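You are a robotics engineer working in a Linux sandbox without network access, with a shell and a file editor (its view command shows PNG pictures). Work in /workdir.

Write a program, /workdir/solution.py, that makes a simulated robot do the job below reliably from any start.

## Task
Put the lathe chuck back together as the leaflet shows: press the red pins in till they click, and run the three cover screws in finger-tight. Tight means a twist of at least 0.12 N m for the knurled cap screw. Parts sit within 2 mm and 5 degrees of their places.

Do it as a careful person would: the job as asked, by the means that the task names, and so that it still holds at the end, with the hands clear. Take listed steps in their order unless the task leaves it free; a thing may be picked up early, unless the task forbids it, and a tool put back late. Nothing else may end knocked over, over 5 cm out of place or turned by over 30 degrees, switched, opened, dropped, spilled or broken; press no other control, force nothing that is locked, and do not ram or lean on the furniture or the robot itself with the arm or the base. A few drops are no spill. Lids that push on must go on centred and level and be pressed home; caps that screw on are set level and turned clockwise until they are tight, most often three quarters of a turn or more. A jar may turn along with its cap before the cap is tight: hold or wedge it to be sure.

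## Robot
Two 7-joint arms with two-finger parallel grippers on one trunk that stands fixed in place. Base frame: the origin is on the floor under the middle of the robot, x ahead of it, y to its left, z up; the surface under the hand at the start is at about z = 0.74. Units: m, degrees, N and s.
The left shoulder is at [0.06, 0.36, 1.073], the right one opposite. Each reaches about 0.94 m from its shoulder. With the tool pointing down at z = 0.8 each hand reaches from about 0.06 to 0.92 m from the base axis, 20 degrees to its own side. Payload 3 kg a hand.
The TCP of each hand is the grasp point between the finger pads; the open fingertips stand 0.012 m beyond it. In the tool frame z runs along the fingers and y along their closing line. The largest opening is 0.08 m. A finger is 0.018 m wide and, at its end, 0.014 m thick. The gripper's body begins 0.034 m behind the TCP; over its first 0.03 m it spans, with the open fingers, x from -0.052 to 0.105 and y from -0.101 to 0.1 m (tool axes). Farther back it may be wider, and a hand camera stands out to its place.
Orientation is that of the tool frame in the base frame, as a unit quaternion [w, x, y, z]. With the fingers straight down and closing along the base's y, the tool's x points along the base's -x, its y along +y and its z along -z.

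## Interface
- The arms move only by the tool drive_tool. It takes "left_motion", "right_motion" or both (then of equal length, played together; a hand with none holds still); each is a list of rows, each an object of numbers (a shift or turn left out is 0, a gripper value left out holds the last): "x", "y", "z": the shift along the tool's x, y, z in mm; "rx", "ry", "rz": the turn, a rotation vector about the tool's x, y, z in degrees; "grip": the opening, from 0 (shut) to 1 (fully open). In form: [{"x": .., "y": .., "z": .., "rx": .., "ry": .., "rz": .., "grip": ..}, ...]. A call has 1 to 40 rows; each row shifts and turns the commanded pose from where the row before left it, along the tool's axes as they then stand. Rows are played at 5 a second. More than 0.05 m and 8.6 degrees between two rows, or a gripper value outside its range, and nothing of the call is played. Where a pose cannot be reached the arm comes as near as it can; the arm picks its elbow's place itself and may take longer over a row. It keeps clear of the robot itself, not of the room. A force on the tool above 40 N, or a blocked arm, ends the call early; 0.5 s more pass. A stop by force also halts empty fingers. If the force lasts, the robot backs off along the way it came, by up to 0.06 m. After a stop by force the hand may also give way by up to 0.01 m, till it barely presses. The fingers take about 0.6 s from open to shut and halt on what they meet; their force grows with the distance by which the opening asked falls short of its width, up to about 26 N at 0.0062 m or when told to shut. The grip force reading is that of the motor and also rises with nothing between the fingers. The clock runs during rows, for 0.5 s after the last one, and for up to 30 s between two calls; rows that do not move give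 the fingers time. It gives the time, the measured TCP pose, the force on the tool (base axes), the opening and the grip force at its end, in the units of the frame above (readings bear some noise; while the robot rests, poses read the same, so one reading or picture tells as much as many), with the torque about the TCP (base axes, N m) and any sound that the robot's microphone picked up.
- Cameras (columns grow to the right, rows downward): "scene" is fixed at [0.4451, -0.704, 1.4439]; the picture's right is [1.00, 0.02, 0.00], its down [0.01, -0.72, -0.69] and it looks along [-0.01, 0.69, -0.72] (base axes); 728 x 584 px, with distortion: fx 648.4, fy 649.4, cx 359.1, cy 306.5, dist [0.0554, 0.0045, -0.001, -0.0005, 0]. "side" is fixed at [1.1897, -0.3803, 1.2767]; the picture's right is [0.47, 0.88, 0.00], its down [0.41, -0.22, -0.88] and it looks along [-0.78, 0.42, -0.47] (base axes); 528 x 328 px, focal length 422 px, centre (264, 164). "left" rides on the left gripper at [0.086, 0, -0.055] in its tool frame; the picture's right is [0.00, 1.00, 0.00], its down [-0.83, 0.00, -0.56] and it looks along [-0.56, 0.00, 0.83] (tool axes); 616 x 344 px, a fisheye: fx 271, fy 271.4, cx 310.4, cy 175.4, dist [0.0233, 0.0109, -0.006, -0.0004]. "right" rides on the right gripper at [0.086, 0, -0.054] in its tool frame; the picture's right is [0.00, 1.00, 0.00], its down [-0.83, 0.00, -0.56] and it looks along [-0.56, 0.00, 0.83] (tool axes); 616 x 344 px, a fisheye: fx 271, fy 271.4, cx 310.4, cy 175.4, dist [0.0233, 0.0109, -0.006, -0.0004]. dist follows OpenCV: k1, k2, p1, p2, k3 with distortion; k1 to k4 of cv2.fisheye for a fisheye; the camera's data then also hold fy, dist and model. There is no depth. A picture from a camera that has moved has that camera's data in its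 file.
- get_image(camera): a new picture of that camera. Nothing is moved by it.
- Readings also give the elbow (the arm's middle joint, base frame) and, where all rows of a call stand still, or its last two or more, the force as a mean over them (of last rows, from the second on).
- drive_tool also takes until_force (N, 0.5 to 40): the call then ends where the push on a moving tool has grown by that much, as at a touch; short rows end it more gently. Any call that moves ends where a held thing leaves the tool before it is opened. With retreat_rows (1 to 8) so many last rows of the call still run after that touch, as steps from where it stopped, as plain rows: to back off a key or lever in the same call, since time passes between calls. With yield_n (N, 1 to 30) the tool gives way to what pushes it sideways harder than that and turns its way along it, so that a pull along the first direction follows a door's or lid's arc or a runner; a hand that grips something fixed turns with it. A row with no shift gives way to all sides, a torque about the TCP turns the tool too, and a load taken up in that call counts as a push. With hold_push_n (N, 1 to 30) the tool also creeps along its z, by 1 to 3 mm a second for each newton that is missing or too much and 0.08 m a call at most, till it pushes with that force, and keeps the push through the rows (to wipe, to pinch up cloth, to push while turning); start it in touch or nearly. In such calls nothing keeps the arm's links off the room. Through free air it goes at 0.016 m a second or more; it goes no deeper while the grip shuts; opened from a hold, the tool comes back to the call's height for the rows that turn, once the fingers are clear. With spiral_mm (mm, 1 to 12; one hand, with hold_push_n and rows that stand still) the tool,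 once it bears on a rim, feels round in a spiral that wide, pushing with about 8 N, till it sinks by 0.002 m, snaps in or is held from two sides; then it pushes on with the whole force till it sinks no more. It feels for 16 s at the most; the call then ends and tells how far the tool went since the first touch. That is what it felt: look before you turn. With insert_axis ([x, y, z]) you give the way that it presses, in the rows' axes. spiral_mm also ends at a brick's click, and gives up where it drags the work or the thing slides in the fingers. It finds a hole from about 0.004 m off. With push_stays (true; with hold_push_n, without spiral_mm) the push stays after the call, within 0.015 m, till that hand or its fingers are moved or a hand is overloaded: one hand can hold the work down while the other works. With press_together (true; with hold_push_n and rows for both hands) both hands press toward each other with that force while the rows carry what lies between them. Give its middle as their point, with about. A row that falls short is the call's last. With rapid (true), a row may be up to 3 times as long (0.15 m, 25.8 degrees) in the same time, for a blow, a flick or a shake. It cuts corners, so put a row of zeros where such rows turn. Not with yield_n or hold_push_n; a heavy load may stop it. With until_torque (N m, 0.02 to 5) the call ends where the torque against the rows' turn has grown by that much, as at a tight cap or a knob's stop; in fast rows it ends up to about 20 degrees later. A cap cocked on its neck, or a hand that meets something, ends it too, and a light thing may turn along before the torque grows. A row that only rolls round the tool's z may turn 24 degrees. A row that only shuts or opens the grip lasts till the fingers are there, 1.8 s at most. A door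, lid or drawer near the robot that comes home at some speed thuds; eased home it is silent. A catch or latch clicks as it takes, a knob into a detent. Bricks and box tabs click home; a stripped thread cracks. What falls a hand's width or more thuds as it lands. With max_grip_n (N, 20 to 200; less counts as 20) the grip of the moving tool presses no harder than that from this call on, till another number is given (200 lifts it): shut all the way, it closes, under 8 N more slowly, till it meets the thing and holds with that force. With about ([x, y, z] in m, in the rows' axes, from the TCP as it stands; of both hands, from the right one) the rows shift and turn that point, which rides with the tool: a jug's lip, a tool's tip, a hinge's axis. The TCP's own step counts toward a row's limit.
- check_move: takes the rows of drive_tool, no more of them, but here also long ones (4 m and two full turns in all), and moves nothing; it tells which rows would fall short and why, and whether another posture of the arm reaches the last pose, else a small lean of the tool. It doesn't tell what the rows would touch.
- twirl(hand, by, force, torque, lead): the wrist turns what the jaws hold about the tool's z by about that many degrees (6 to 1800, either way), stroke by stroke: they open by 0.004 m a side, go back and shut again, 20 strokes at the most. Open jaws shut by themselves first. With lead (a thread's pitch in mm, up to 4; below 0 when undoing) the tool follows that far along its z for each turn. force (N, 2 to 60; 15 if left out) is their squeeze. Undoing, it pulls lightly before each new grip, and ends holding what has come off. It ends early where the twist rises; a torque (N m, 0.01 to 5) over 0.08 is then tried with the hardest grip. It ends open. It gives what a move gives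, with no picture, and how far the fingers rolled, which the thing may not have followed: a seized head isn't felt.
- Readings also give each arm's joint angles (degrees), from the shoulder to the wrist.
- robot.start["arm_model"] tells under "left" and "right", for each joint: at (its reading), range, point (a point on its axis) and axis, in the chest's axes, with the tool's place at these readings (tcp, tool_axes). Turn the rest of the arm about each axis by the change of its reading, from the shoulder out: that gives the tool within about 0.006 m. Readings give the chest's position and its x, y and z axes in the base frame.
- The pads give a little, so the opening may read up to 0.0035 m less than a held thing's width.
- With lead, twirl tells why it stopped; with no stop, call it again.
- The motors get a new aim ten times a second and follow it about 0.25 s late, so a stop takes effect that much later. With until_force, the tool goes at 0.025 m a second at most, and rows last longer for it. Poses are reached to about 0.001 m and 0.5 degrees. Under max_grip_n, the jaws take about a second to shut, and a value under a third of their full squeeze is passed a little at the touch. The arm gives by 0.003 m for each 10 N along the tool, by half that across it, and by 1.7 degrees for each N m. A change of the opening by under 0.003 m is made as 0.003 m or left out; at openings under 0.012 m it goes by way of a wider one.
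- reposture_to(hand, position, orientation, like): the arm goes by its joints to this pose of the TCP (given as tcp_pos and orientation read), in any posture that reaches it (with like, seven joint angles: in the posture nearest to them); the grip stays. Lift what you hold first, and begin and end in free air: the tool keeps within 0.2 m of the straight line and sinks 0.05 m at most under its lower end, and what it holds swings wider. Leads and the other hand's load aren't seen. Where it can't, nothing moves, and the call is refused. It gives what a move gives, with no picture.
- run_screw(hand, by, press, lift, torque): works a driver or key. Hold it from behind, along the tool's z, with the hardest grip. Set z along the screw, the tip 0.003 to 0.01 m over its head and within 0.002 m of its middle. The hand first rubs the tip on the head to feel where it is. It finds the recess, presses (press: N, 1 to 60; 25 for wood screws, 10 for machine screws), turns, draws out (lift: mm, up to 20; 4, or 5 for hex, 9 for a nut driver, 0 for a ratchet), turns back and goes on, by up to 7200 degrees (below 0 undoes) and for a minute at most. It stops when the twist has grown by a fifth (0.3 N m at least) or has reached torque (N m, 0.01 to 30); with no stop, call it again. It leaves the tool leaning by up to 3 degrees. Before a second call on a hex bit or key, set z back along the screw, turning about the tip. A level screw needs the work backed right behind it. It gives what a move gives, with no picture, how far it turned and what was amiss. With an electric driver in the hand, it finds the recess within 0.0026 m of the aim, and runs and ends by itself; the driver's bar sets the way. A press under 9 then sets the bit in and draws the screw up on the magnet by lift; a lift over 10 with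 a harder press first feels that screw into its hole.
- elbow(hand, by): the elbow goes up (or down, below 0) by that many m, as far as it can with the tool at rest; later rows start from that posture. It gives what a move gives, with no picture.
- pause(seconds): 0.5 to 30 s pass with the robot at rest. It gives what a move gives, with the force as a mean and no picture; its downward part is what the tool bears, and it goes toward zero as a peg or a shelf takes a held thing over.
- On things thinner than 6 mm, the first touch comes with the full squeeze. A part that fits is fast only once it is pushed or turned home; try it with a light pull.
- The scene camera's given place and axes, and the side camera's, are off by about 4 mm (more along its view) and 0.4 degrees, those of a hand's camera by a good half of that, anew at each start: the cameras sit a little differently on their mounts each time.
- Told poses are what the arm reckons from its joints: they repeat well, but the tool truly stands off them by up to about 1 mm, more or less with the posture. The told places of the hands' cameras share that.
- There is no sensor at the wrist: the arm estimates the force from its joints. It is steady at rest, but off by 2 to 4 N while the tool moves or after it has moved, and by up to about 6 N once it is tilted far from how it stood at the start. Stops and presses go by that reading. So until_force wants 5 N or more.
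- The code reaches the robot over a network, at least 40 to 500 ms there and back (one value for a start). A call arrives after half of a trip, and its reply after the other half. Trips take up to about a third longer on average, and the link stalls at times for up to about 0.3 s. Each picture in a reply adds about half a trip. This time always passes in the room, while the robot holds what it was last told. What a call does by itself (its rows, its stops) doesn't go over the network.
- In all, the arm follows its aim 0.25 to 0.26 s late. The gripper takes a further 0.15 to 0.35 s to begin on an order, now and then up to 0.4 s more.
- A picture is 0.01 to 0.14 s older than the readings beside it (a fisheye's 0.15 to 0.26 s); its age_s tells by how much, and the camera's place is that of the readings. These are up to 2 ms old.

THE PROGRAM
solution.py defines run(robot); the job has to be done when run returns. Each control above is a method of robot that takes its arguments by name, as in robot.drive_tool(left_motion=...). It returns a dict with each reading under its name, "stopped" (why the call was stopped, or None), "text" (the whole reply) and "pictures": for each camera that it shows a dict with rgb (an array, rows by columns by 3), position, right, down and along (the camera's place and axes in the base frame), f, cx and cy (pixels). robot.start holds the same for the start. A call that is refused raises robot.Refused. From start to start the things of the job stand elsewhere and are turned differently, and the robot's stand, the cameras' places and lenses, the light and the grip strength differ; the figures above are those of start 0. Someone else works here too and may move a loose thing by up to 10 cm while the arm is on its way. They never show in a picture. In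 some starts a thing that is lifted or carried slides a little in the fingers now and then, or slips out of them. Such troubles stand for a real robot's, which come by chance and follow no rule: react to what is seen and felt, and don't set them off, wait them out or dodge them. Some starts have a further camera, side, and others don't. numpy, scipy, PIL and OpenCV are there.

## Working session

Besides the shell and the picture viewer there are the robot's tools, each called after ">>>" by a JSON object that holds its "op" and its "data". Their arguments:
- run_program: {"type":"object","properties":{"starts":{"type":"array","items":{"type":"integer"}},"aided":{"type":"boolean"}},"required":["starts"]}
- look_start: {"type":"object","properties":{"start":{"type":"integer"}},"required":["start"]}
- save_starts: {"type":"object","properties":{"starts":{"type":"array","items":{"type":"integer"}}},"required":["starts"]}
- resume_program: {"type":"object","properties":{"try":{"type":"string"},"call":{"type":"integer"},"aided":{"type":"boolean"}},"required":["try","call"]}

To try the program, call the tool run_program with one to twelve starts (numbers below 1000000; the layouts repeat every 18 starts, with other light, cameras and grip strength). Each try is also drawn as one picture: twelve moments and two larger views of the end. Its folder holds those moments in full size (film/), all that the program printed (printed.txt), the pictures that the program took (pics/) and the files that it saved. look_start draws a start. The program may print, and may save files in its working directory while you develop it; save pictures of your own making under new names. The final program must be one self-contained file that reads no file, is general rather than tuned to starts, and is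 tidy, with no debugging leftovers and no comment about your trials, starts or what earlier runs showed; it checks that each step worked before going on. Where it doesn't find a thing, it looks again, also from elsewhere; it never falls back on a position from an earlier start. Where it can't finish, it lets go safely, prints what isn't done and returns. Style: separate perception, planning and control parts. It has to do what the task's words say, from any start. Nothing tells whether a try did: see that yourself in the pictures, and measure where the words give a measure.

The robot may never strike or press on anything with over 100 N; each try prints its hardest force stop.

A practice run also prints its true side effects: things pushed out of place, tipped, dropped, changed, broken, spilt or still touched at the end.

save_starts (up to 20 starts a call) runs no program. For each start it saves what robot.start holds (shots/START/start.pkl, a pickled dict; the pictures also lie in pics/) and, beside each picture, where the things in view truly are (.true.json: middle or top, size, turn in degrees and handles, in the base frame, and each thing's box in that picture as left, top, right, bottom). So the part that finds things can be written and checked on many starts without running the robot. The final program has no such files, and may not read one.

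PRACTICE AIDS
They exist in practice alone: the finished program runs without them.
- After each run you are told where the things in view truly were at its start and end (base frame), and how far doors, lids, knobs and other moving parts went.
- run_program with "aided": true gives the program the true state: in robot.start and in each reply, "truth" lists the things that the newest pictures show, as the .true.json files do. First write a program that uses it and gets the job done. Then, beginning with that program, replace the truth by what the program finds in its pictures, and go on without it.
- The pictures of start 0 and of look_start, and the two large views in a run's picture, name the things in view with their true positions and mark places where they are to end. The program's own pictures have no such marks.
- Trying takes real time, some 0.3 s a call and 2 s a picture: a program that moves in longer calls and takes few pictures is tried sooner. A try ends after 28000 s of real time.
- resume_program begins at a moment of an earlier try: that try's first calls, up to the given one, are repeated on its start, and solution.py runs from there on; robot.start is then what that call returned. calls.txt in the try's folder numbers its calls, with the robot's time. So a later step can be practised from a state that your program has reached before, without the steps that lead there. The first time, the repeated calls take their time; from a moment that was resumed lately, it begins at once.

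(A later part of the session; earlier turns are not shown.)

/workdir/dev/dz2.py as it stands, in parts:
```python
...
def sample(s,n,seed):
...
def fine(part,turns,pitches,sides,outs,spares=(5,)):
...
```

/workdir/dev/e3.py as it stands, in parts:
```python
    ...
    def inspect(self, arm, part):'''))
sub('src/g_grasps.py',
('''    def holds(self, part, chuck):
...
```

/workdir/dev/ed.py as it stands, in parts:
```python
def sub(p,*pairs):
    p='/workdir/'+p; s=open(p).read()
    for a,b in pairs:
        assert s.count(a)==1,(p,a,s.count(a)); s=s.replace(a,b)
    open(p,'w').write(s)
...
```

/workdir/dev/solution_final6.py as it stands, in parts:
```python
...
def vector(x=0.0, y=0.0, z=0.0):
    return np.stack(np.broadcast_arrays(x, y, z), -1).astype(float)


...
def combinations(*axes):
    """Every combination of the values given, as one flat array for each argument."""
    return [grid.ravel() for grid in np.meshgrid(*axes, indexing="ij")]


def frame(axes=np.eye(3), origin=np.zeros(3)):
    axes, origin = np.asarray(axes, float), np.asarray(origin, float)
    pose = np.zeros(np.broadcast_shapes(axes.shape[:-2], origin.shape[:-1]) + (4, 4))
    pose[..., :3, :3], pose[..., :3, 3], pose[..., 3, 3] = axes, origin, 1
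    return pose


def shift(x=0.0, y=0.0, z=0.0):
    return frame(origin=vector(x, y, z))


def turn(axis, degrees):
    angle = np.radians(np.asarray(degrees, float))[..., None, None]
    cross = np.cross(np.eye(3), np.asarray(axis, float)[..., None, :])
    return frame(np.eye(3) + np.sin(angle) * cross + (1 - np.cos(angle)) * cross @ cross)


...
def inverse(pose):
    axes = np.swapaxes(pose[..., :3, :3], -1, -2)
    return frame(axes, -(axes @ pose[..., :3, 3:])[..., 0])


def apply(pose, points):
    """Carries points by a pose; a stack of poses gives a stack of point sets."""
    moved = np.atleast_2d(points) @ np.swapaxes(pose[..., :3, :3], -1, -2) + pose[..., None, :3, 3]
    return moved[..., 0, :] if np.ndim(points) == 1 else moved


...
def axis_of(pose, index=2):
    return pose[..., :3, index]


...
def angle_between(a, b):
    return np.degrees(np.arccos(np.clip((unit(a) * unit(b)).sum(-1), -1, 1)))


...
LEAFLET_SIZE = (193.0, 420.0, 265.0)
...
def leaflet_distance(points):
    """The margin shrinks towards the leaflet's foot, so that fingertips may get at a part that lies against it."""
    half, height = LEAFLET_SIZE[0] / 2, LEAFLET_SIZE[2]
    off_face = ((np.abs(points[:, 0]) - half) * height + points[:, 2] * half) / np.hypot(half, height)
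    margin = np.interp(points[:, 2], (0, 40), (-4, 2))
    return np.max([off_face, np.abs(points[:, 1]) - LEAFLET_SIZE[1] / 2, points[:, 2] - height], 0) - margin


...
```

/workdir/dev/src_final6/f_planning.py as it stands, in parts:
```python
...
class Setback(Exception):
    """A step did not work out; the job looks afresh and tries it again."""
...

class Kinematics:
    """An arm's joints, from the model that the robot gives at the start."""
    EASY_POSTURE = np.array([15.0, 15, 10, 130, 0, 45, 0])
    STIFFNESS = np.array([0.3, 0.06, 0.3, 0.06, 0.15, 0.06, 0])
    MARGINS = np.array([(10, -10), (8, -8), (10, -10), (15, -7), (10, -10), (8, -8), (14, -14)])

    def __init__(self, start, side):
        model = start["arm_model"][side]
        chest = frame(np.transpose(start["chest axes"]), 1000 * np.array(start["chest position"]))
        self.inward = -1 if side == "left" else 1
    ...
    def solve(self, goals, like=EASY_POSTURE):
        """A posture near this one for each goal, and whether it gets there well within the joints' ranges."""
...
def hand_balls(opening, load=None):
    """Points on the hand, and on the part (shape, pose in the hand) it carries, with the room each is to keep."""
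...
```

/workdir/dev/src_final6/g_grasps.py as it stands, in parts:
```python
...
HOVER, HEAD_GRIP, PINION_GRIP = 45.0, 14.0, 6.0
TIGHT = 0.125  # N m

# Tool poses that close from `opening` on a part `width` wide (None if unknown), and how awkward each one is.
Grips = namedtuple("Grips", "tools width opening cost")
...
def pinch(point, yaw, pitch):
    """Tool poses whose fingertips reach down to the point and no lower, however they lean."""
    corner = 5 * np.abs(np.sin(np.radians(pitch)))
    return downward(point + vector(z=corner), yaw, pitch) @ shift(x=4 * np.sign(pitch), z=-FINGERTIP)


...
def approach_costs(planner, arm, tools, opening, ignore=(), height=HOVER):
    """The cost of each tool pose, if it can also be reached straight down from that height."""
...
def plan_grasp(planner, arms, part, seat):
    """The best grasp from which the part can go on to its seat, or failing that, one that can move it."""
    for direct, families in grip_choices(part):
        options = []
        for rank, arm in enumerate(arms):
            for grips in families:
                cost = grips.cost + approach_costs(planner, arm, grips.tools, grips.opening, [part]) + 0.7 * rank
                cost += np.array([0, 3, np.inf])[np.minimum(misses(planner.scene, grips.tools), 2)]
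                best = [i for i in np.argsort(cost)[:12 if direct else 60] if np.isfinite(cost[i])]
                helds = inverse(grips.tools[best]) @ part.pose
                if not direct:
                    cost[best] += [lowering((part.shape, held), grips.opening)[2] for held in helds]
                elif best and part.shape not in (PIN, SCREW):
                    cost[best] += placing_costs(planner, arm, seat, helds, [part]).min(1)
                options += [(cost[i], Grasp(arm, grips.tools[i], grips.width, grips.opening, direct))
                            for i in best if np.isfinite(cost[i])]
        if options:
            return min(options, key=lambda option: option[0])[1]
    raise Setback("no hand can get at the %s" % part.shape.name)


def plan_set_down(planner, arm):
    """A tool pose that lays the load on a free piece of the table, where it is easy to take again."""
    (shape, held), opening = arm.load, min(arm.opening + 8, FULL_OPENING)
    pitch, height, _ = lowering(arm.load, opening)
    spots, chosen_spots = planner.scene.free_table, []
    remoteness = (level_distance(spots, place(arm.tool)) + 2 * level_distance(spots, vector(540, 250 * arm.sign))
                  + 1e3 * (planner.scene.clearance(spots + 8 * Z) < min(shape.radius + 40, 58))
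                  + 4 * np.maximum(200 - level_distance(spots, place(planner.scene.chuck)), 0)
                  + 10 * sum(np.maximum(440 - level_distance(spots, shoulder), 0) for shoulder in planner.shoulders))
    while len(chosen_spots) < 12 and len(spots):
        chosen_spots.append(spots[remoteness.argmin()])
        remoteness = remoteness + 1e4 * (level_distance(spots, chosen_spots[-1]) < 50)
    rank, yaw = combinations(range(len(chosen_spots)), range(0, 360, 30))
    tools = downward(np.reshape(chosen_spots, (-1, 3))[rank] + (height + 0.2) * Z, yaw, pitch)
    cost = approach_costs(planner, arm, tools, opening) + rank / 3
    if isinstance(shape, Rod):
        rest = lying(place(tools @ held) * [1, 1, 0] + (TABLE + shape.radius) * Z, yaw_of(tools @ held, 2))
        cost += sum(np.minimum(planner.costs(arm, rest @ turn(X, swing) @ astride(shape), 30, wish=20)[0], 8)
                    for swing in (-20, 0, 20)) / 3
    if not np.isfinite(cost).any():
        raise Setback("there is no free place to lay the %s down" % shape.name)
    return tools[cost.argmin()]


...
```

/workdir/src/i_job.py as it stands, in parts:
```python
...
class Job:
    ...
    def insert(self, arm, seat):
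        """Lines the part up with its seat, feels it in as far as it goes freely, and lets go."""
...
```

>>> {"op": "run_program", "data": {"starts": [4], "aided": true}}

```text
start 4: the program ran to its end; ended at 96 s after 44 calls; force stops 0; side effects: none; picture: runs/052_start4/film.png
truly, at the start (base frame, m): scroll gear middle [0.475, 0.141, 0.752], turned -11.0 degrees; thrust ring middle [0.39, -0.046, 0.744], turned -42.0 degrees; back cover middle [0.701, 0.335, 0.75], turned -33.0 degrees; pinion middle [0.52, -0.19, 0.761], turned -91.0 degrees; pinion middle [0.519, -0.255, 0.761], turned -91.0 degrees; pinion middle [0.518, -0.32, 0.761], turned -91.0 degrees; retaining pin middle [0.68, -0.283, 0.746], turned -80.0 degrees; knurled cap screw middle [0.382, -0.191, 0.748], turned 141.0 degrees; retaining pin middle [0.469, -0.087, 0.746], turned 176.0 degrees; knurled cap screw middle [0.776, -0.301, 0.748], turned -125.0 degrees; retaining pin middle [0.503, -0.402, 0.746], turned -103.0 degrees; knurled cap screw middle [0.723, -0.382, 0.748], turned -119.0 degrees; parts block middle [0.563, -0.256, 0.749], turned -91.0 degrees; leaflet middle [0.836, -0.014, 0.873], turned -92.0 degrees
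truly, at the end (base frame, m): scroll gear middle [0.475, 0.141, 0.752], turned -11.0 degrees; thrust ring middle [0.39, -0.046, 0.744], turned -42.0 degrees; back cover middle [0.701, 0.335, 0.75], turned -33.0 degrees; pinion middle [0.52, -0.19, 0.761], turned -91.0 degrees; pinion middle [0.519, -0.255, 0.761], turned -91.0 degrees; pinion middle [0.518, -0.32, 0.761], turned -91.0 degrees; retaining pin middle [0.68, -0.283, 0.746], turned -80.0 degrees; knurled cap screw middle [0.382, -0.191, 0.748], turned 141.0 degrees; retaining pin middle [0.469, -0.087, 0.746], turned 176.0 degrees; knurled cap screw middle [0.776, -0.301, 0.748], turned -125.0 degrees; retaining pin middle [0.503, -0.402, 0.746], turned -103.0 degrees; knurled cap screw middle [0.723, -0.382, 0.748], turned -119.0 degrees; parts block middle [0.563, -0.256, 0.749], turned -91.0 degrees; leaflet middle [0.849, -0.019, 0.873], turned -95.0 degrees; cutting fluid bottle middle [1.135, -0.31, 0.961], turned 90.0 degrees
leaflet [836.76 -13.64 740.55] -1.5116590291223435
chosen 200 42 4.894133711962217 [726.52 189.34 769.49]
10 9.80321436726474 [-2.5 -2.2 -1.5] None
16 16.200985526814193 [-2.6 -2.  -1.4] None
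22 22.08309649076478 [-4.2 -2.5  2.6] None
30 29.598953327250527 [-5.5 -1.8  3.7] None
40 39.52189051652131 [-5.2 -1.5  7.2] None
leaflet [850.16 -19.75 741.1 ] -4.438165115808549
cpu 23 calls 44 pics 14
```

```bash
cd /workdir && python dev/build.py final && python - <<'E'
import sys; sys.path.insert(0,'dev')
from ed import sub
sub('src/f_planning.py',('''class Kinematics:
''','''class NoGrip(Setback):
    """Neither hand has room to take a part where it lies."""


class Kinematics:
'''))
sub('src/g_grasps.py',('raise Setback("no hand can get at the %s" % part.shape.name)','raise NoGrip("no hand can get at the %s" % part.shape.name)'),
('''def plan_set_down(planner, arm):
''','''def plan_leaflet_push(planner, arms, part):
    """The arm, and the pose of its shut fingers in front of the leaflet, from which to ease it back from a part.
    They touch it so low down that it slides rather than tips."""
    leaflet, (depth, width, top) = planner.scene.leaflet, LEAFLET_SIZE
    along, height, pitch = combinations(np.linspace(-0.45, 0.45, 19) * width, (15, 35, 55), (-28, 36, 42, 48))
    tips = vector(depth / 2 * (height / top - 1) - 14, along, height)
    tools = leaflet @ pinch(tips, 180 * (pitch < 0), pitch)
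    aside = np.abs(along - apply(inverse(leaflet), part.centre)[1])
    ends = frame(origin=LEAFLET_PUSH * axis_of(leaflet, 0)) @ tools
    cost = np.array([approach_costs(planner, arm, tools, 0) + np.where(arm.kinematics.solve(ends)[1], 0, np.inf)
                     for arm in arms]) + aside / 25 + height / 40
    if not np.isfinite(cost).any():
        raise Setback("no hand can get at the %s, nor at the leaflet beside it" % part.shape.name)
    side, best = np.unravel_index(cost.argmin(), cost.shape)
    return arms[side], tools[best]


def plan_set_down(planner, arm):
'''),("TIGHT = 0.125  # N m\n","TIGHT = 0.125  # N m\nLEAFLET_PUSH = 48.0  # the fingers' stroke, of which about the first 12 mm go through free air\n"))
E
cd dev && cat > dz3.py <<'E'
from dz2 import *
for s in map(int,sys.argv[1:]):
    J,S=sample(s,12,0); L0=J.scene.leaflet.copy()
    for part,d,y in S:
        J.scene.leaflet=L0
        a=best(J,part,*fine(part,range(0,360,15),(-22,-11,0,6,12,18,25,34,45),(-5.5,0,5.5),(5.5,7,8.5,9.8)))
        if a[1]: continue
        J.scene.parts.append(part)
        try: arm,tool=plan_leaflet_push(J.planner,J.arms,part)
        except Setback as e: print(s,d,y,e); J.scene.parts.remove(part); continue
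        J.scene.parts.remove(part)
        loc=inverse(L0)@tool; yp=loc[1,3]; pts=apply(loc,hand_balls(0)[0]); dist=leaflet_distance(pts)+np.interp(pts[:,2],(0,40),(-4,2)); gap=dist.min()/.94
        D=LEAFLET_PUSH-gap; c=D/(1+yp**2/52600); J.scene.leaflet=L0@shift(c)@turn(Z,-np.degrees(c*yp/52600))
        t=time.time()
        try: g=plan_grasp(J.planner,J.arms,part,J.seats[-1]); r='OK'
        except Setback: r='--'
        b=(0,True) if r=='OK' else best(J,part,*fine(part,range(0,360,10),range(12,55,3),(-6.5,0),(7,8.5,9.8)))
        print(s,part.shape.name[-3:],'d%2d y%4d'%(d,y),arm.side,'push off %4d h%3d pitch %d gap %.1f first z %.0f'%(yp-apply(inverse(L0),part.centre)[1],loc[2,3],angle_between(axis_of(tool),-Z),gap,hand_balls(0)[0][dist.argmin(),2]),'mid %.0f'%c,r,'fine %5.1f %s'%b[:2],flush=True)
E
(timeout 570 python dz3.py 6 5 12 > /tmp/a.txt 2>&1 &  timeout 570 python dz3.py 4 13 17 > /tmp/b.txt 2>&1; wait); cat /tmp/a.txt /tmp/b.txt
```

```text
final 2182 lines
6 pin d13 y 104 left push off   20 h 29 pitch 28 gap 5.6 first z 12 mid 25 OK fine   0.0 True
6 pin d22 y  77 left push off   26 h 29 pitch 28 gap 5.6 first z 12 mid 28 OK fine   0.0 True
6 rew d 9 y 109 left push off   -5 h 49 pitch 28 gap 5.6 first z 12 mid 28 OK fine   0.0 True
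6 pin d20 y  26 left push off   -5 h 69 pitch 42 gap 8.7 first z 12 mid 35 OK fine   0.0 True
6 rew d20 y 116 left push off    8 h 49 pitch 28 gap 5.6 first z 12 mid 25 OK fine   0.0 True
6 pin d15 y 118 left push off    6 h 49 pitch 28 gap 5.6 first z 12 mid 25 OK fine   0.0 True
5 rew d33 y  92 right push off   13 h 29 pitch 28 gap 5.6 first z 12 mid 39 OK fine   0.0 True
5 pin d15 y-133 right push off  -11 h 29 pitch 28 gap 5.6 first z 12 mid 25 OK fine   0.0 True
5 pin d39 y  45 left push off   -2 h 69 pitch 42 gap 8.7 first z 12 mid 39 OK fine   0.0 True
5 pin d34 y -32 left push off   -8 h 69 pitch 42 gap 8.7 first z 12 mid 35 OK fine   0.0 True
5 pin d15 y 113 right push off   -7 h 29 pitch 28 gap 5.6 first z 12 mid 39 OK fine   0.0 True
5 rew d29 y 111 right push off   -4 h 29 pitch 28 gap 5.6 first z 12 mid 39 OK fine   0.0 True
5 pin d36 y 111 right push off   -5 h 29 pitch 28 gap 5.6 first z 12 mid 39 OK fine   0.0 True
5 pin d20 y -89 right push off  -14 h 29 pitch 28 gap 5.6 first z 12 mid 30 OK fine   0.0 True
12 pin d12 y -45 left push off    4 h 49 pitch 28 gap 5.6 first z 12 mid 42 OK fine   0.0 True
12 rew d21 y  -9 left push off   -9 h 49 pitch 28 gap 5.6 first z 12 mid 42 OK fine   0.0 True
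12 pin d14 y -93 left push off   32 h 29 pitch 28 gap 5.6 first z 12 mid 41 OK fine   0.0 True
12 rew d26 y -24 left push off    4 h 49 pitch 28 gap 5.6 first z 12 mid 42 OK fine   0.0 True
12 pin d11 y  84 left push off  -19 h 29 pitch 28 gap 5.6 first z 12 mid 37 OK fine   0.0 True
4 rew d38 y   3 right push off   12 h 69 pitch 42 gap 8.7 first z 12 mid 39 OK fine   0.0 True
4 pin d20 y  86 left push off   34 h 29 pitch 28 gap 5.6 first z 12 mid 33 OK fine   0.0 True
4 pin d12 y  32 right push off    4 h 69 pitch 42 gap 8.7 first z 12 mid 38 OK fine   0.0 True
4 rew d38 y  49 right push off    8 h 49 pitch 42 gap 8.7 first z 12 mid 37 OK fine   0.0 True
4 pin d22 y  -1 right push off   18 h 69 pitch 42 gap 8.7 first z 12 mid 39 OK fine   0.0 True
4 rew d38 y -45 left push off   -1 h 69 pitch 42 gap 8.7 first z 12 mid 38 OK fine   0.0 True
4 pin d23 y  42 right push off   -5 h 69 pitch 42 gap 8.7 first z 12 mid 38 OK fine   0.0 True
4 rew d25 y -69 right push off  -40 h 29 pitch 28 gap 5.6 first z 12 mid 35 OK fine   0.0 True
4 pin d22 y  52 right push off    5 h 49 pitch 42 gap 8.7 first z 12 mid 37 OK fine   0.0 True
13 rew d 8 y -18 left push off  -10 h 69 pitch 28 gap 5.6 first z 12 mid 42 OK fine   0.0 True
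13 pin d19 y   5 left push off    8 h 69 pitch 28 gap 5.6 first z 12 mid 42 OK fine   0.0 True
13 rew d13 y  15 left push off   -1 h 69 pitch 28 gap 5.6 first z 12 mid 42 OK fine   0.0 True
17 rew d18 y -85 left push off    0 h 49 pitch 28 gap 5.6 first z 12 mid 37 OK fine   0.0 True
17 pin d20 y  33 right push off    7 h 29 pitch 42 gap 8.7 first z 12 mid 38 OK fine   0.0 True
17 pin d 6 y -96 left push off   -9 h 29 pitch 28 gap 5.6 first z 12 mid 35 OK fine   0.0 True
17 rew d21 y  20 right push off    0 h 49 pitch 42 gap 8.7 first z 12 mid 39 OK fine   0.0 True
17 rew d12 y -42 left push off    0 h 69 pitch 28 gap 5.6 first z 12 mid 41 OK fine   0.0 True
17 rew d14 y  47 right push off   -6 h 49 pitch 42 gap 8.7 first z 12 mid 38 OK fine   0.0 True
17 pin d23 y -66 left push off    2 h 69 pitch 28 gap 5.6 first z 12 mid 39 OK fine   0.0 True
17 rew d22 y  45 right push off   -4 h 49 pitch 42 gap 8.7 first z 12 mid 38 OK fine   0.0 True
17 pin d10 y 122 left push off   23 h 29 pitch 28 gap 5.6 first z 12 mid 30 OK fine   0.0 True
```

```bash
cd /workdir && cat src/g_grasps.py && cat src/i_job.py
```

```text
# ======================================================================================================
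# Planning: how parts are taken, passed on and put in their places
# ======================================================================================================

HOVER, HEAD_GRIP, PINION_GRIP = 45.0, 14.0, 6.0
TIGHT = 0.125  # N m
LEAFLET_PUSH = 48.0  # the fingers' stroke, of which about the first 12 mm go through free air

# Tool poses that close from `opening` on a part `width` wide (None if unknown), and how awkward each one is.
Grips = namedtuple("Grips", "tools width opening cost")
Grasp = namedtuple("Grasp", "arm tool width opening direct")


class Seat:
    """A place in the chuck, at an angle round it, and the part that has been set into it."""

    def __init__(self, shape, angle=0):
        self.shape, self.angle, self.part, self.arm, self.done = shape, angle, None, None, False

    def pose(self, chuck, short=0.0):
        """The part's pose when it is home, or short of that by so much."""
        if isinstance(self.shape, Disc):
            return chuck @ upright((self.shape.seat + short) * Z, self.angle)
        if self.shape is PINION:
            home = lying(PINION_HOME * heading(self.angle) - BORE_DEPTH * Z, self.angle + 180)
        else:
            home = lying(HOLE_CIRCLE * heading(self.angle) + (self.shape is SCREW) * EAR_TOP * Z, self.angle, -90)
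        return chuck @ home @ shift(z=-short)

    def fingertips(self, chuck, height, yaw):
        """The tool's pose with its fingertips this far over where the head of the pin or screw is to end."""
        return downward(place(self.pose(chuck, height)) + (FINGERTIP - self.shape.back) * Z, yaw)

    def in_line(self, part, chuck):
        off = inverse(self.pose(chuck)) @ part.pose
        return level_distance(place(off), 0) < 2.5 and angle_between(axis_of(off), Z) < 8

    def holds(self, part, chuck):
        """Whether the part is in this seat, if not yet home."""
        return self.in_line(part, chuck) and abs(difference(self.pose(chuck), part.pose)[2]) < self.let_go + 3

    @property
    def entry(self):
        """How far short of home the part is lined up with its place."""
        if isinstance(self.shape, Disc):
            return 14 - self.shape.seat
        return self.shape.tip + (RIM_RADIUS - PINION_HOME + 6 if self.shape is PINION else 6)

    @property
    def let_go(self):
        """How far short of home the fingers let go of it."""
        return {PINION: 14.0, PIN: 5.0, SCREW: 6.7}.get(self.shape, 0.0)

    @property
    def release_opening(self):
        return self.shape.width + 7

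    @property
    def rolls(self):
        """The turns about its own axis with which the part may go in."""
        return {COVER: PIN_ANGLES, PINION: (0, -7, 7, -13, 13)}.get(self.shape, tuple(range(0, 360, 30)))


def pinch(point, yaw, pitch):
    """Tool poses whose fingertips reach down to the point and no lower, however they lean."""
    corner = 5 * np.abs(np.sin(np.radians(pitch)))
    return downward(point + vector(z=corner), yaw, pitch) @ shift(x=4 * np.sign(pitch), z=-FINGERTIP)


def astride(shape):
    """The tool's pose, in the frame of a rod that lies flat, with which the rod is taken to be put in: a pinion by
    its outer collar, a pin or screw by its shank with the head left free."""
    above, along = (8.6, PINION_GRIP) if shape is PINION else (FINGERTIP + 1.2 - shape.radius, PAD_HALF + 2)
    return frame(np.stack([Z, Y, -X], 1), vector(above, 0, along))


def direct_grips(part):
    """Grips from which the part can go on to its seat. A disc is taken by its hub."""
    shape = part.shape
    if isinstance(shape, Disc):
        yaw, pitch = combinations(np.arange(0, 360, 15), (0, 15, 30, -15))
        return [Grips(part.pose @ pinch((shape.grip_height - FINGERTIP) * Z, yaw, pitch), shape.width,
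                      shape.width + spare, cost + np.abs(pitch) / 8 + (shape is COVER) * np.abs(wrap(yaw, 120)) / 30)
                for spare, cost in ((20, 0), (8, 1.5))]
    if shape is PINION:
        roll, flip = combinations((0, -7, 7, -13, 13), (0, 180))
        tools = part.pose @ turn(Z, roll) @ shift(np.abs(roll) / 8) @ astride(shape) @ turn(Z, flip)
        return [Grips(tools, shape.width, shape.width + 12, np.abs(roll) / 4)]
    if abs(90 - angle_between(axis_of(part.pose), Z)) > 5:
        return []
    return [Grips((part.pose @ astride(shape))[None], shape.shank, shape.shank + spare, np.array([cost]))
            for spare, cost in ((12, 0), (6, 1))]


def rough_grips(part, turns, width=None):
    """Grips that can only move a rod to where it lies better, with the hand turned from its axis by these angles.
    They aim to have the rod deep between the pads and near their middle."""
    shape = part.shape
    turned, pitch, sideways, outward = combinations(turns, (-22, -11, 0, 6, 12, 18, 25, 34, 45), (-5.5, 0, 5.5),
                                                    (5.5, 7, 8.5, 9.8))
    bearing = yaw_of(part.pose, 2) + turned
    along = shape.head + (shape.middle - shape.head) * np.abs(heading(turned)[:, 1]) * np.hypot(*axis_of(part.pose)[:2])
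    aim, across = apply(part.pose, along[:, None] * Z), heading(bearing + 90)
    reach = ((apply(part.pose, shape.skin) - aim[:, None]) * across[:, None]).sum(-1)
    aim += across * (reach.max(1) + reach.min(1))[:, None] / 2
    tools = downward(aim, bearing, pitch) @ shift(x=-sideways, z=-outward)
    cost = np.abs(pitch) / 25 + outward / 2 + np.abs(sideways) / 5 + np.ptp(reach, axis=1) / 4
    return [Grips(tools, width, np.ptp(reach, axis=1).max() + spare, cost + 8 / spare) for spare in (10, 5)]


def ring_grips(part):
    """Grips that can only move the ring to where it lies better: on its wall where that is highest, or across it."""
    spokes = part.pose @ upright(RING.middle * Z, np.arange(0, 360, 10))
    spokes = spokes[(np.abs(axis_of(spokes, 1) @ Z) < 0.12) & (axis_of(spokes, 0) @ Z > -0.12)]
    index, flip, pitch, depth = combinations(range(len(spokes)), (0, 180), (-36, -18, 0, 18, 36), (4, 7, 10))
    yaw, deep, cost = yaw_of(spokes[index], 1) + flip, shift(z=depth - FINGERTIP), np.abs(pitch) / 25 - depth / 3
    wall = apply(spokes[index], (RING.r.min() + RING.r.max()) / 2 * X)
    return [Grips(downward(wall, yaw, pitch / 2) @ deep, None, 20, cost),
            Grips(downward(part.centre, yaw + 90, pitch) @ deep, RING.width, RING.width + 10, cost)]


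def grip_choices(part):
    """Kinds of grips, from the best to the last resort, and whether they are direct."""
    yield True, direct_grips(part)
    if part.shape is RING:
        yield False, ring_grips(part)
    if isinstance(part.shape, Rod):
        rise = abs(90 - angle_between(axis_of(part.pose), Z))
        square = rough_grips(part, range(0, 360, 30) if rise > 70 else (0, 180, 12, -12, 168, 192), part.shape.width)
        yield False, square + (rough_grips(part, (90, 270)) if rise < 25 and part.shape is not PINION else [])
        yield False, rough_grips(part, [turned for turned in range(0, 360, 15) if turned % 180])


def lowering(load, opening):
    """The tool's pitch, and its height over the table, at which its load rests best there; and how ill it rests."""
    shape, held = load
    pitch = np.arange(-45, 46)
    tools, (points, keep) = downward(np.zeros(3), 0, pitch), hand_balls(opening, load)
    needed = keep - apply(tools, points)[..., 2]
    height, drop = needed.max(1), needed.max(1) - needed[:, keep == 0].max(1)
    lean = angle_between(axis_of(tools @ held), Z)
    cost = drop + (lean if isinstance(shape, Disc) else np.abs(lean - 89.5)) / 8 + np.abs(pitch) / 60
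    return pitch[cost.argmin()], height[cost.argmin()], cost.min()


def approach_costs(planner, arm, tools, opening, ignore=(), height=HOVER):
    """The cost of each tool pose, if it can also be reached straight down from that height."""
    cost = planner.costs(arm, tools, opening, ignore, wish=4)[0]
    for share in (0.35, 1):
        kept = np.flatnonzero(np.isfinite(cost))
        cost[kept] += 0.1 * planner.costs(arm, raised(tools[kept], share * height), opening, ignore)[0]
    return cost


def placing_costs(planner, arm, seat, helds, ignore=(), slack=0.0):
    """The cost of putting in a part held in each of these ways, for each roll with which it may go in,
    if the fingers may end short by `slack`."""
    def tools(short):
        return (seat.pose(planner.scene.chuck, short) @ turn(Z, seat.rolls) @ inverse(helds)[:, None]).reshape(-1, 4, 4)

    cost = planner.costs(arm, tools(seat.let_go + slack), seat.shape.width, ignore, wish=0.5)[0]
    cost += approach_costs(planner, arm, tools(seat.entry), seat.release_opening, ignore)
    return (cost / 2 + angle_between(axis_of(tools(0)), -Z) / 10).reshape(len(helds), -1)


def misses(scene, tools):
    """How often the fingers have got no hold in about these poses."""
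    return sum(((np.linalg.norm(place(tools) - place(missed), axis=1) < 4)
                & (angle_between(axis_of(tools, 0), axis_of(missed, 0)) < 9) for missed in scene.misses),
               np.zeros(len(tools), int))


def plan_grasp(planner, arms, part, seat):
    """The best grasp from which the part can go on to its seat, or failing that, one that can move it."""
    for direct, families in grip_choices(part):
        options = []
        for rank, arm in enumerate(arms):
            for grips in families:
                cost = grips.cost + approach_costs(planner, arm, grips.tools, grips.opening, [part]) + 0.7 * rank
                cost += np.array([0, 3, np.inf])[np.minimum(misses(planner.scene, grips.tools), 2)]
                best = [i for i in np.argsort(cost)[:12 if direct else 60] if np.isfinite(cost[i])]
                helds = inverse(grips.tools[best]) @ part.pose
                if not direct:
                    cost[best] += [lowering((part.shape, held), grips.opening)[2] for held in helds]
                elif best and part.shape not in (PIN, SCREW):
                    cost[best] += placing_costs(planner, arm, seat, helds, [part]).min(1)
                options += [(cost[i], Grasp(arm, grips.tools[i], grips.width, grips.opening, direct))
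                            for i in best if np.isfinite(cost[i])]
        if options:
            return min(options, key=lambda option: option[0])[1]
    raise NoGrip("no hand can get at the %s" % part.shape.name)


def plan_leaflet_push(planner, arms, part):
    """The arm, and the pose of its shut fingers in front of the leaflet, from which to ease it back from a part.
    They touch it so low down that it slides rather than tips."""
    leaflet, (depth, width, top) = planner.scene.leaflet, LEAFLET_SIZE
    along, height, pitch = combinations(np.linspace(-0.45, 0.45, 19) * width, (15, 35, 55), (-28, 36, 42, 48))
    tips = vector(depth / 2 * (height / top - 1) - 14, along, height)
    tools = leaflet @ pinch(tips, 180 * (pitch < 0), pitch)
    aside = np.abs(along - apply(inverse(leaflet), part.centre)[1])
    ends = frame(origin=LEAFLET_PUSH * axis_of(leaflet, 0)) @ tools
    cost = np.array([approach_costs(planner, arm, tools, 0) + np.where(arm.kinematics.solve(ends)[1], 0, np.inf)
                     for arm in arms]) + aside / 25 + height / 40
    if not np.isfinite(cost).any():
        raise Setback("no hand can get at the %s, nor at the leaflet beside it" % part.shape.name)
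    side, best = np.unravel_index(cost.argmin(), cost.shape)
    return arms[side], tools[best]


def plan_set_down(planner, arm):
    """A tool pose that lays the load on a free piece of the table, where it is easy to take again."""
    (shape, held), opening = arm.load, min(arm.opening + 8, FULL_OPENING)
    pitch, height, _ = lowering(arm.load, opening)
    spots, chosen_spots = planner.scene.free_table, []
    remoteness = (level_distance(spots, place(arm.tool)) + 2 * level_distance(spots, vector(540, 250 * arm.sign))
                  + 1e3 * (planner.scene.clearance(spots + 8 * Z) < min(shape.radius + 40, 58))
                  + 4 * np.maximum(200 - level_distance(spots, place(planner.scene.chuck)), 0)
                  + 10 * sum(np.maximum(440 - level_distance(spots, shoulder), 0) for shoulder in planner.shoulders))
    while len(chosen_spots) < 12 and len(spots):
        chosen_spots.append(spots[remoteness.argmin()])
        remoteness = remoteness + 1e4 * (level_distance(spots, chosen_spots[-1]) < 50)
    rank, yaw = combinations(range(len(chosen_spots)), range(0, 360, 30))
    tools = downward(np.reshape(chosen_spots, (-1, 3))[rank] + (height + 0.2) * Z, yaw, pitch)
    cost = approach_costs(planner, arm, tools, opening) + rank / 3
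    if isinstance(shape, Rod):
        rest = lying(place(tools @ held) * [1, 1, 0] + (TABLE + shape.radius) * Z, yaw_of(tools @ held, 2))
        cost += sum(np.minimum(planner.costs(arm, rest @ turn(X, swing) @ astride(shape), 30, wish=20)[0], 8)
                    for swing in (-20, 0, 20)) / 3
    if not np.isfinite(cost).any():
        raise Setback("there is no free place to lay the %s down" % shape.name)
    return tools[cost.argmin()]


def plan_meeting(planner, holder, towards):
    """The pose in which one hand offers the head of its pin or screw, and the pose, in that part's frame,
    in which the other hand takes it with its fingers crossed to the first one's."""
    scene, taker = planner.scene, holder.other
    x, y, z, yaw, flip = combinations(np.arange(380, 660, 45), holder.sign * np.arange(-90, 231, 40),
                                      (810, 850, 890, 950), (-20, 0, 20), (90, 270))
    spots = vector(x, y, z)
    cost = (level_distance(spots, towards) + level_distance(spots, place(holder.tool)) / 3 + 3 * (z - 810)) / 150
    cost += 6 * ramp(level_distance(spots, place(scene.chuck)), 150, 80) + (scene.support(spots) > TABLE)
    cost += np.abs(yaw) / 40
    offers, takes = downward(spots, 90 * holder.sign + yaw, -45), shift(z=-HEAD_GRIP) @ turn(Z, flip)
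    for batch in np.array_split(np.argsort(cost), 10):
        taking = offers[batch] @ holder.load[1] @ takes[batch]
        total = cost[batch] + planner.costs(holder, offers[batch], 25, wish=35)[0]
        total += (planner.costs(taker, taking, 25, wish=35)[0] + planner.costs(taker, taking @ shift(z=-70), 25)[0]) / 2
        if np.isfinite(total).any():
            return offers[batch[total.argmin()]], takes[batch[total.argmin()]]
    raise Setback("the hands find no place to meet")


def plan_stroke(planner, arm, seat):
    """The yaw at which the hand begins each clockwise stroke on a screw, and how far the stroke goes."""
    yaws = -np.arange(0, 360, 12)
    tools = downward(place(seat.pose(planner.scene.chuck)) + (HEAD_GRIP + 2) * Z, yaws)
    cost, joints = planner.costs(arm, tools, seat.release_opening)
    low, high = arm.kinematics.limits[6]
    ease = np.where(np.isfinite(cost), np.minimum(joints[:, 6] - low, high - joints[:, 6]) - 30, -1)
    for length in range(240, 47, -24):
        least = np.min([np.roll(ease, -step) for step in range(length // 12 + 1)], 0)
< truncated lines 265-390 >
...rm.mount_score < 0.65:
            fit = calibrate_mount(views)
            if fit.score > arm.mount_score:
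                arm.mount, arm.mount_score = fit.pose, fit.score
        for view in views:
            view.mount = arm.mount
        return views

    def measure_chuck(self, arm):
        """Each arm measures the chuck for itself, so that its own errors drop out."""
        views = arm.close_views(place(self.scene.chuck), (160, 200))
        fit = locate_chuck(self.scene.chuck, views, (0, 60) if arm.other.chuck is None else (0,))
        if fit.score < CHUCK.least_score:
            if arm.other.chuck is None:
                self.scene.chuck = None
            raise Setback("the chuck is not where it seemed to be")
        arm.chuck = self.scene.chuck = fit.pose

    def search_chuck(self, seat):
        """Tells whether the seat's part is found on the chuck, in its seat or out of it."""
        arm, expected = seat.arm or self.left, seat.pose(self.scene.chuck, seat.let_go)
        views = arm.close_views(place(expected), (170, 210))
        part = find_on_chuck(self.scene, seat.shape, views, expected)
        if seat.shape is GEAR and (part is None or seat.in_line(part, self.scene.chuck)):
            part = Part(GEAR, expected) if self.feel_for_gear(arm, seat) else None
        if part:
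            self.scene.parts.append(part)
            if seat.holds(part, self.scene.chuck):
                seat.arm, seat.part, part.fitted = arm, part, True
        return part is not None

    def feel_for_gear(self, arm, seat):
        """Tells whether the gear is in its seat, where its edges are too dark to tell in a picture."""
        grip = downward(place(seat.pose(arm.chuck)) + GEAR.grip_height * Z, 180)
        self.come_to(arm, raised(grip, seat.entry), seat.release_opening)
        seated = arm.feel(grip, 8, 2.5) < 1.8 and arm.close_on(GEAR.width)
        arm.release(seat.release_opening)
        arm.withdraw()
        return seated

    def inspect(self, arm, part):
        views = arm.close_views(part.centre, (190, 240) if isinstance(part.shape, Disc) else (140, 180, 230), [part])
        if not locate(self.scene, part, views):
            self.scene.parts.remove(part)
            self.scene.dismissed.append((part.shape, part.centre))
            raise Setback("it is not where it was seen")

    def inspect_with_either(self, arm, part):
        """Has the other arm look if this one cannot; returns the one that did."""
        with suppress(NoWay):
            self.inspect(arm, part)
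            return arm
        self.scene.dismissed.append((part.shape, part.centre))
        self.inspect(arm.other, part)
        return arm.other

    def check_hold(self, arm):
        """Looks at how the part sits in the fingers now."""
        shape, held = arm.load
        fit = locate_held(shape, arm.look(), held)
        if fit.score < GLANCE_SCORE:
            raise Setback("it cannot be made out in the fingers")
        arm.load = shape, fit.pose

    # ---- fetching ----

    def fetch(self, seat):
        """Ends with a part for the seat in a hand, held the way it goes in; returns that arm."""
        part = self.scene.easiest(seat.shape)
        arm = self.left if part.centre[1] > (150 if seat.shape in (PIN, SCREW) else 0) else self.right
        try:
            for _ in range(4):
                arm = self.inspect_with_either(arm, part)
                grasp = plan_grasp(self.planner, [arm, arm.other], part, seat)
                if grasp.arm is not arm:
                    arm = grasp.arm
                    self.inspect(arm, part)
                    grasp = plan_grasp(self.planner, [arm], part, seat)
                self.pick(grasp, part)
                if grasp.direct:
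                    return self.hand_over(arm, seat) if seat.shape in (PIN, SCREW) else arm
                part = self.set_down(arm)
            raise Setback("it will not lie so that it can be taken")
        except Setback:
            self.scene.troubles.append(part.centre)
            raise

    def pick(self, grasp, part):
        arm, hover = grasp.arm, raised(grasp.tool, HOVER)
        arm.grip(grasp.opening)
        arm.travel(hover)
        arm.settle(hover, 1.5)
        if self.scene.trouble_with(part) < 2 and has_moved(self.scene, part, arm.look()):
            raise Setback("it has been moved")
        arm.way_out = [hover]
        self.scene.misses.append(grasp.tool)
        if arm.feel(raised(grasp.tool, 10), 10, 5) > 3 or arm.feel(grasp.tool, 8, 2) > 1.6:
            raise Setback("the fingers met something on the way down")
        held = inverse(arm.tool) @ part.pose
        if not arm.close_on(grasp.width):
            raise Setback("the fingers closed to %.1f mm, which is not its width" % arm.opening)
        if grasp.width:
            held[1, 3] -= apply(held, part.shape.head * Z)[1]
        arm.load, arm.way_out = (part.shape, held), [raised(arm.tool, 15)]
        self.scene.parts.remove(part)
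        arm.withdraw()
        self.scene.misses.pop()

    def set_down(self, arm):
        """Lays the load on the table; returns it as a loose part."""
        tool = plan_set_down(self.planner, arm)
        arm.travel(raised(tool, CARRY_HEIGHT))
        arm.way_out = [raised(tool, HOVER)]
        arm.feel(raised(tool, -1), 6)
        part = Part(arm.load[0], arm.tool @ arm.load[1])
        arm.release(min(arm.opening + 10, FULL_OPENING))
        arm.withdraw()
        self.scene.parts.append(part)
        return part

    def hand_over(self, holder, seat):
        """The other hand takes the pin or screw by its head, so that it points along that hand's fingers."""
        taker, shape = holder.other, seat.shape
        offer, take = plan_meeting(self.planner, holder, place(seat.pose(self.scene.chuck)))
        holder.travel(offer)
        holder.settle(offer, 1.5)
        offered = holder.tool @ holder.load[1]
        taker.grip(shape.width + 8)
        taker.travel(offered @ take @ shift(z=-70))
        taker.way_out, holder.way_out = [taker.tool], [holder.tool @ shift(z=-50)]
        for _ in range(3):
            taker.follow(offered @ take @ shift(z=-22))
            expected, fit = offered, locate_offered(shape, taker.look(), offered, holder.tool)
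            if fit.score < GLANCE_SCORE:
                raise Setback("the other hand cannot make it out")
            offered = fit.pose
            holder.load = shape, inverse(holder.tool) @ offered
            if np.abs(difference(expected, offered)[:5]).max() < 2:
                break
        taker.follow(offered @ take @ shift(z=-14))
        if taker.feel(offered @ take, 8, 2) > 1.6 or not taker.close_on(shape.width):
            raise Setback("the other hand did not get hold of it")
        held = inverse(taker.tool) @ offered @ take @ shift(z=HEAD_GRIP)
        held[1, 3] = 0
        holder.release(22)
        taker.load, taker.way_out = (shape, held), []
        holder.withdraw()
        taker.take_turn()
        return taker

    # ---- fitting ----

    def fit(self, seat):
        if seat.part is None:
            seat.arm = self.fetch(seat)
            self.insert(seat.arm, seat)
        finish = {PINION: self.push_pinion, PIN: self.press_pin, COVER: self.check_cover, SCREW: self.run_screw_in}
        if seat.shape in finish:
            finish[seat.shape](seat.arm, seat)
        seat.done = True
        for arm in self.arms:
            arm.withdraw()

    def insert(self, arm, seat):
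        """Lines the part up with its seat, feels it in as far as it goes freely, and lets go."""
        def tool(short):
            return seat.pose(arm.chuck, short) @ turn(Z, roll) @ inverse(arm.load[1])

        def short_of_let_go():
            return (place(tool(seat.let_go)) - place(arm.tool)) @ way

        if seat.shape is SCREW:
            yaw, stroke = plan_stroke(self.planner, arm, seat)
            roll = yaw_of(seat.pose(arm.chuck)) - yaw
        else:
            cost = placing_costs(self.planner, arm, seat, arm.load[1][None], slack=1.5)[0]
            if not np.isfinite(cost).any():
                raise Setback("the hand cannot reach its place")
            roll = seat.rolls[cost.argmin()]
        way = unit(place(tool(0)) - place(tool(1)))
        arm.travel(tool(seat.entry + 5))
        arm.way_out = [arm.tool, raised(arm.tool, 25)]
        self.check_hold(arm)
        arm.move(tool(seat.entry + 1))
        arm.settle(tool(seat.entry - 2))
        beyond = 0 if seat.shape is PINION else 2
        arm.feel(tool(seat.let_go - beyond), 8, 2.5)
        if short_of_let_go() > 1.8:
            arm.search(way, 10, 4)
            arm.feel(tool(seat.let_go - beyond), 8, 2.5)
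        if short_of_let_go() > (1.8 if isinstance(seat.shape, Disc) else 3):  # a rod's depth is felt afterwards
            raise Setback("it stuck %.1f mm short of its place" % short_of_let_go())
        if seat.shape is SCREW:
            self.start_thread(arm, stroke)
        arm.release(seat.release_opening)
        seat.part = Part(seat.shape, seat.pose(self.scene.chuck), fitted=True)
        self.scene.parts.append(seat.part)

    def unseat(self, seat, reason):
        self.scene.parts.remove(seat.part)
        seat.part = None
        raise Lost(reason)

    def come_to(self, arm, pose, opening):
        """Brings the fingers to a pose at the chuck, from close by or from anywhere."""
        if not arm.way_out:
            arm.take_turn()
            arm.grip(opening)
            arm.travel(raised(pose, 25))
        arm.way_out = [pose, raised(pose, 25)]
        arm.settle(pose, 1.2)
        arm.grip(opening)

    def push_pinion(self, arm, seat):
        """Pushes the pinion home with the side of the shut fingers."""
        def tool(short):
            return downward(place(seat.pose(arm.chuck, short + PAD_HALF)) + 5.5 * Z, yaw)

        yaws = yaw_of(arm.chuck) + seat.angle + np.array([0, 180])
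        yaw = yaws[np.abs(wrap(yaws - yaw_of(arm.tool))).argmin()]
        self.come_to(arm, tool(seat.let_go + 5), 0)
        short = arm.feel(tool(-4), 14, 2) - 4
        if short < -1.4:
            self.unseat(seat, "it is not in its bore")
        if short > 1.5:
            raise Setback("it stands %.1f mm out of its bore" % short)

    def head_height(self, arm, seat, yaw):
        """Feels with the shut fingertips how far the head of a pin or screw stands above where it is to end."""
        self.come_to(arm, seat.fingertips(arm.chuck, seat.let_go + 5, yaw), 0)
        height = arm.feel(seat.fingertips(arm.chuck, -4, yaw), 7, 1.5) - 4
        arm.move(arm.way_out[0])
        if height < -2.5:
            self.unseat(seat, "it is not in its hole")
        return height

    def press_pin(self, arm, seat):
        """Presses the pin, harder each time, until it has clicked down."""
        just_set, clicked = bool(arm.way_out), False
        yaw = yaw_of(arm.tool) if just_set else 180
        height = self.head_height(arm, seat, yaw)
        if just_set and not (3.6 < height < 8.5 or abs(height) < 1.2):
            self.unseat(seat, "it does not stand in its hole")
        for thrust in (0, 4, 7, 10):
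            arm.drive([{"grip": 0}])  # a stop by force leaves the fingers slack
            clicked = arm.press_down(thrust) or clicked
            if self.head_height(arm, seat, yaw) < (2.2 if clicked else 0.8):
                return
        self.unseat(seat, "it does not click down")

    def check_cover(self, arm, seat):
        """Looks whether the cover lies flat with its ears over the holes; if not, it counts as loose again."""
        arm.withdraw()
        home, cover = seat.pose(arm.chuck), seat.part
        fit = locate_disc(self.scene, cover, arm.close_views(place(home), (170, 210), [cover]))
        error = wrap(difference(home, fit.pose), 120)
        if fit.score < COVER.least_score:
            self.unseat(seat, "it is not on the chuck")
        if np.abs(error).max() > 1.7:
            cover.pose, cover.fitted, seat.part = fit.pose, False, None
            raise Setback("it does not lie in its place")

    def start_thread(self, arm, stroke):
        """The first stroke, about the screw's own axis however it sits in the fingers."""
        axis, angles = place(arm.tool @ arm.load[1]), np.arange(8, stroke + 1, 8)
        arm.drive(arm.rows_through(upright(axis - vector(z=angles * SCREW_PITCH / 360), -angles)
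                                   @ frame(origin=-axis) @ arm.tool), until_torque=0.3)

    def run_screw_in(self, arm, seat):
        """Turns the screw in until its head is felt to be down, and then until it is measured to be tight."""
        yaw, stroke = plan_stroke(self.planner, arm, seat)
        for leeway in (1.2, 1.2, 2, 2):
            height = self.head_height(arm, seat, yaw_of(arm.tool) if arm.way_out else yaw)
            if height > leeway:
                self.run_down(arm, seat, yaw, stroke, height)
            elif self.tighten(arm, seat, yaw, height):
                return
        raise Setback("it does not get tight")

    def run_down(self, arm, seat, yaw, stroke, height):
        """Turns the screw by a little more than its head has left to go."""
        for _ in range(2 + int(2000 / stroke)):
            self.regrip(arm, seat, yaw, max(height - 1.5, -0.3))
            arm.drive([{"rz": 24, "z": 24 * SCREW_PITCH / 360}] * (stroke // 24), until_torque=0.5)
            height -= ((yaw + 10 - yaw_of(arm.tool)) % 360 - 10) * SCREW_PITCH / 360
            arm.release(seat.release_opening)
            if height < -0.5:
                break

    def tighten(self, arm, seat, yaw, height):
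        """Twists till the pads slip, easing to a halt; tells whether the screw has twice borne the twist asked for.
        The pads bite hardest just before one of the head's six corners, so the strokes vary until they end there."""
        length, borne = 22, 0
        for _ in range(14):
            self.regrip(arm, seat, yaw, height - 0.9)
            arm.drive([{"rz": (length - 4) / 6}] * 6 + [{"rz": 0.5}] * 8)
            if arm.release(seat.release_opening) >= TIGHT:
                borne += 1
            else:
                length = 10 + (length + 3) % 60
            if borne == 2:
                return True
        return False

    def regrip(self, arm, seat, yaw, height):
        """Swings the open fingers back to this yaw, and shuts them on a screw head that stands at this height."""
        pose = downward(place(seat.pose(arm.chuck, height)) + HEAD_GRIP * Z, yaw)
        arm.grip(seat.release_opening)
        back = (yaw - yaw_of(arm.tool) + 30) % 360 - 30
        count = int(np.ceil(abs(back) / 24))
        if count:
            arm.drive([{"rz": float(-back / count)}] * count)
        arm.way_out = [raised(pose, 35)]
        arm.settle(pose, 0.9)
        if not arm.close_on(SCREW.width):
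            self.unseat(seat, "it is not in its hole")


def run(robot):
    Job(robot).run()
```

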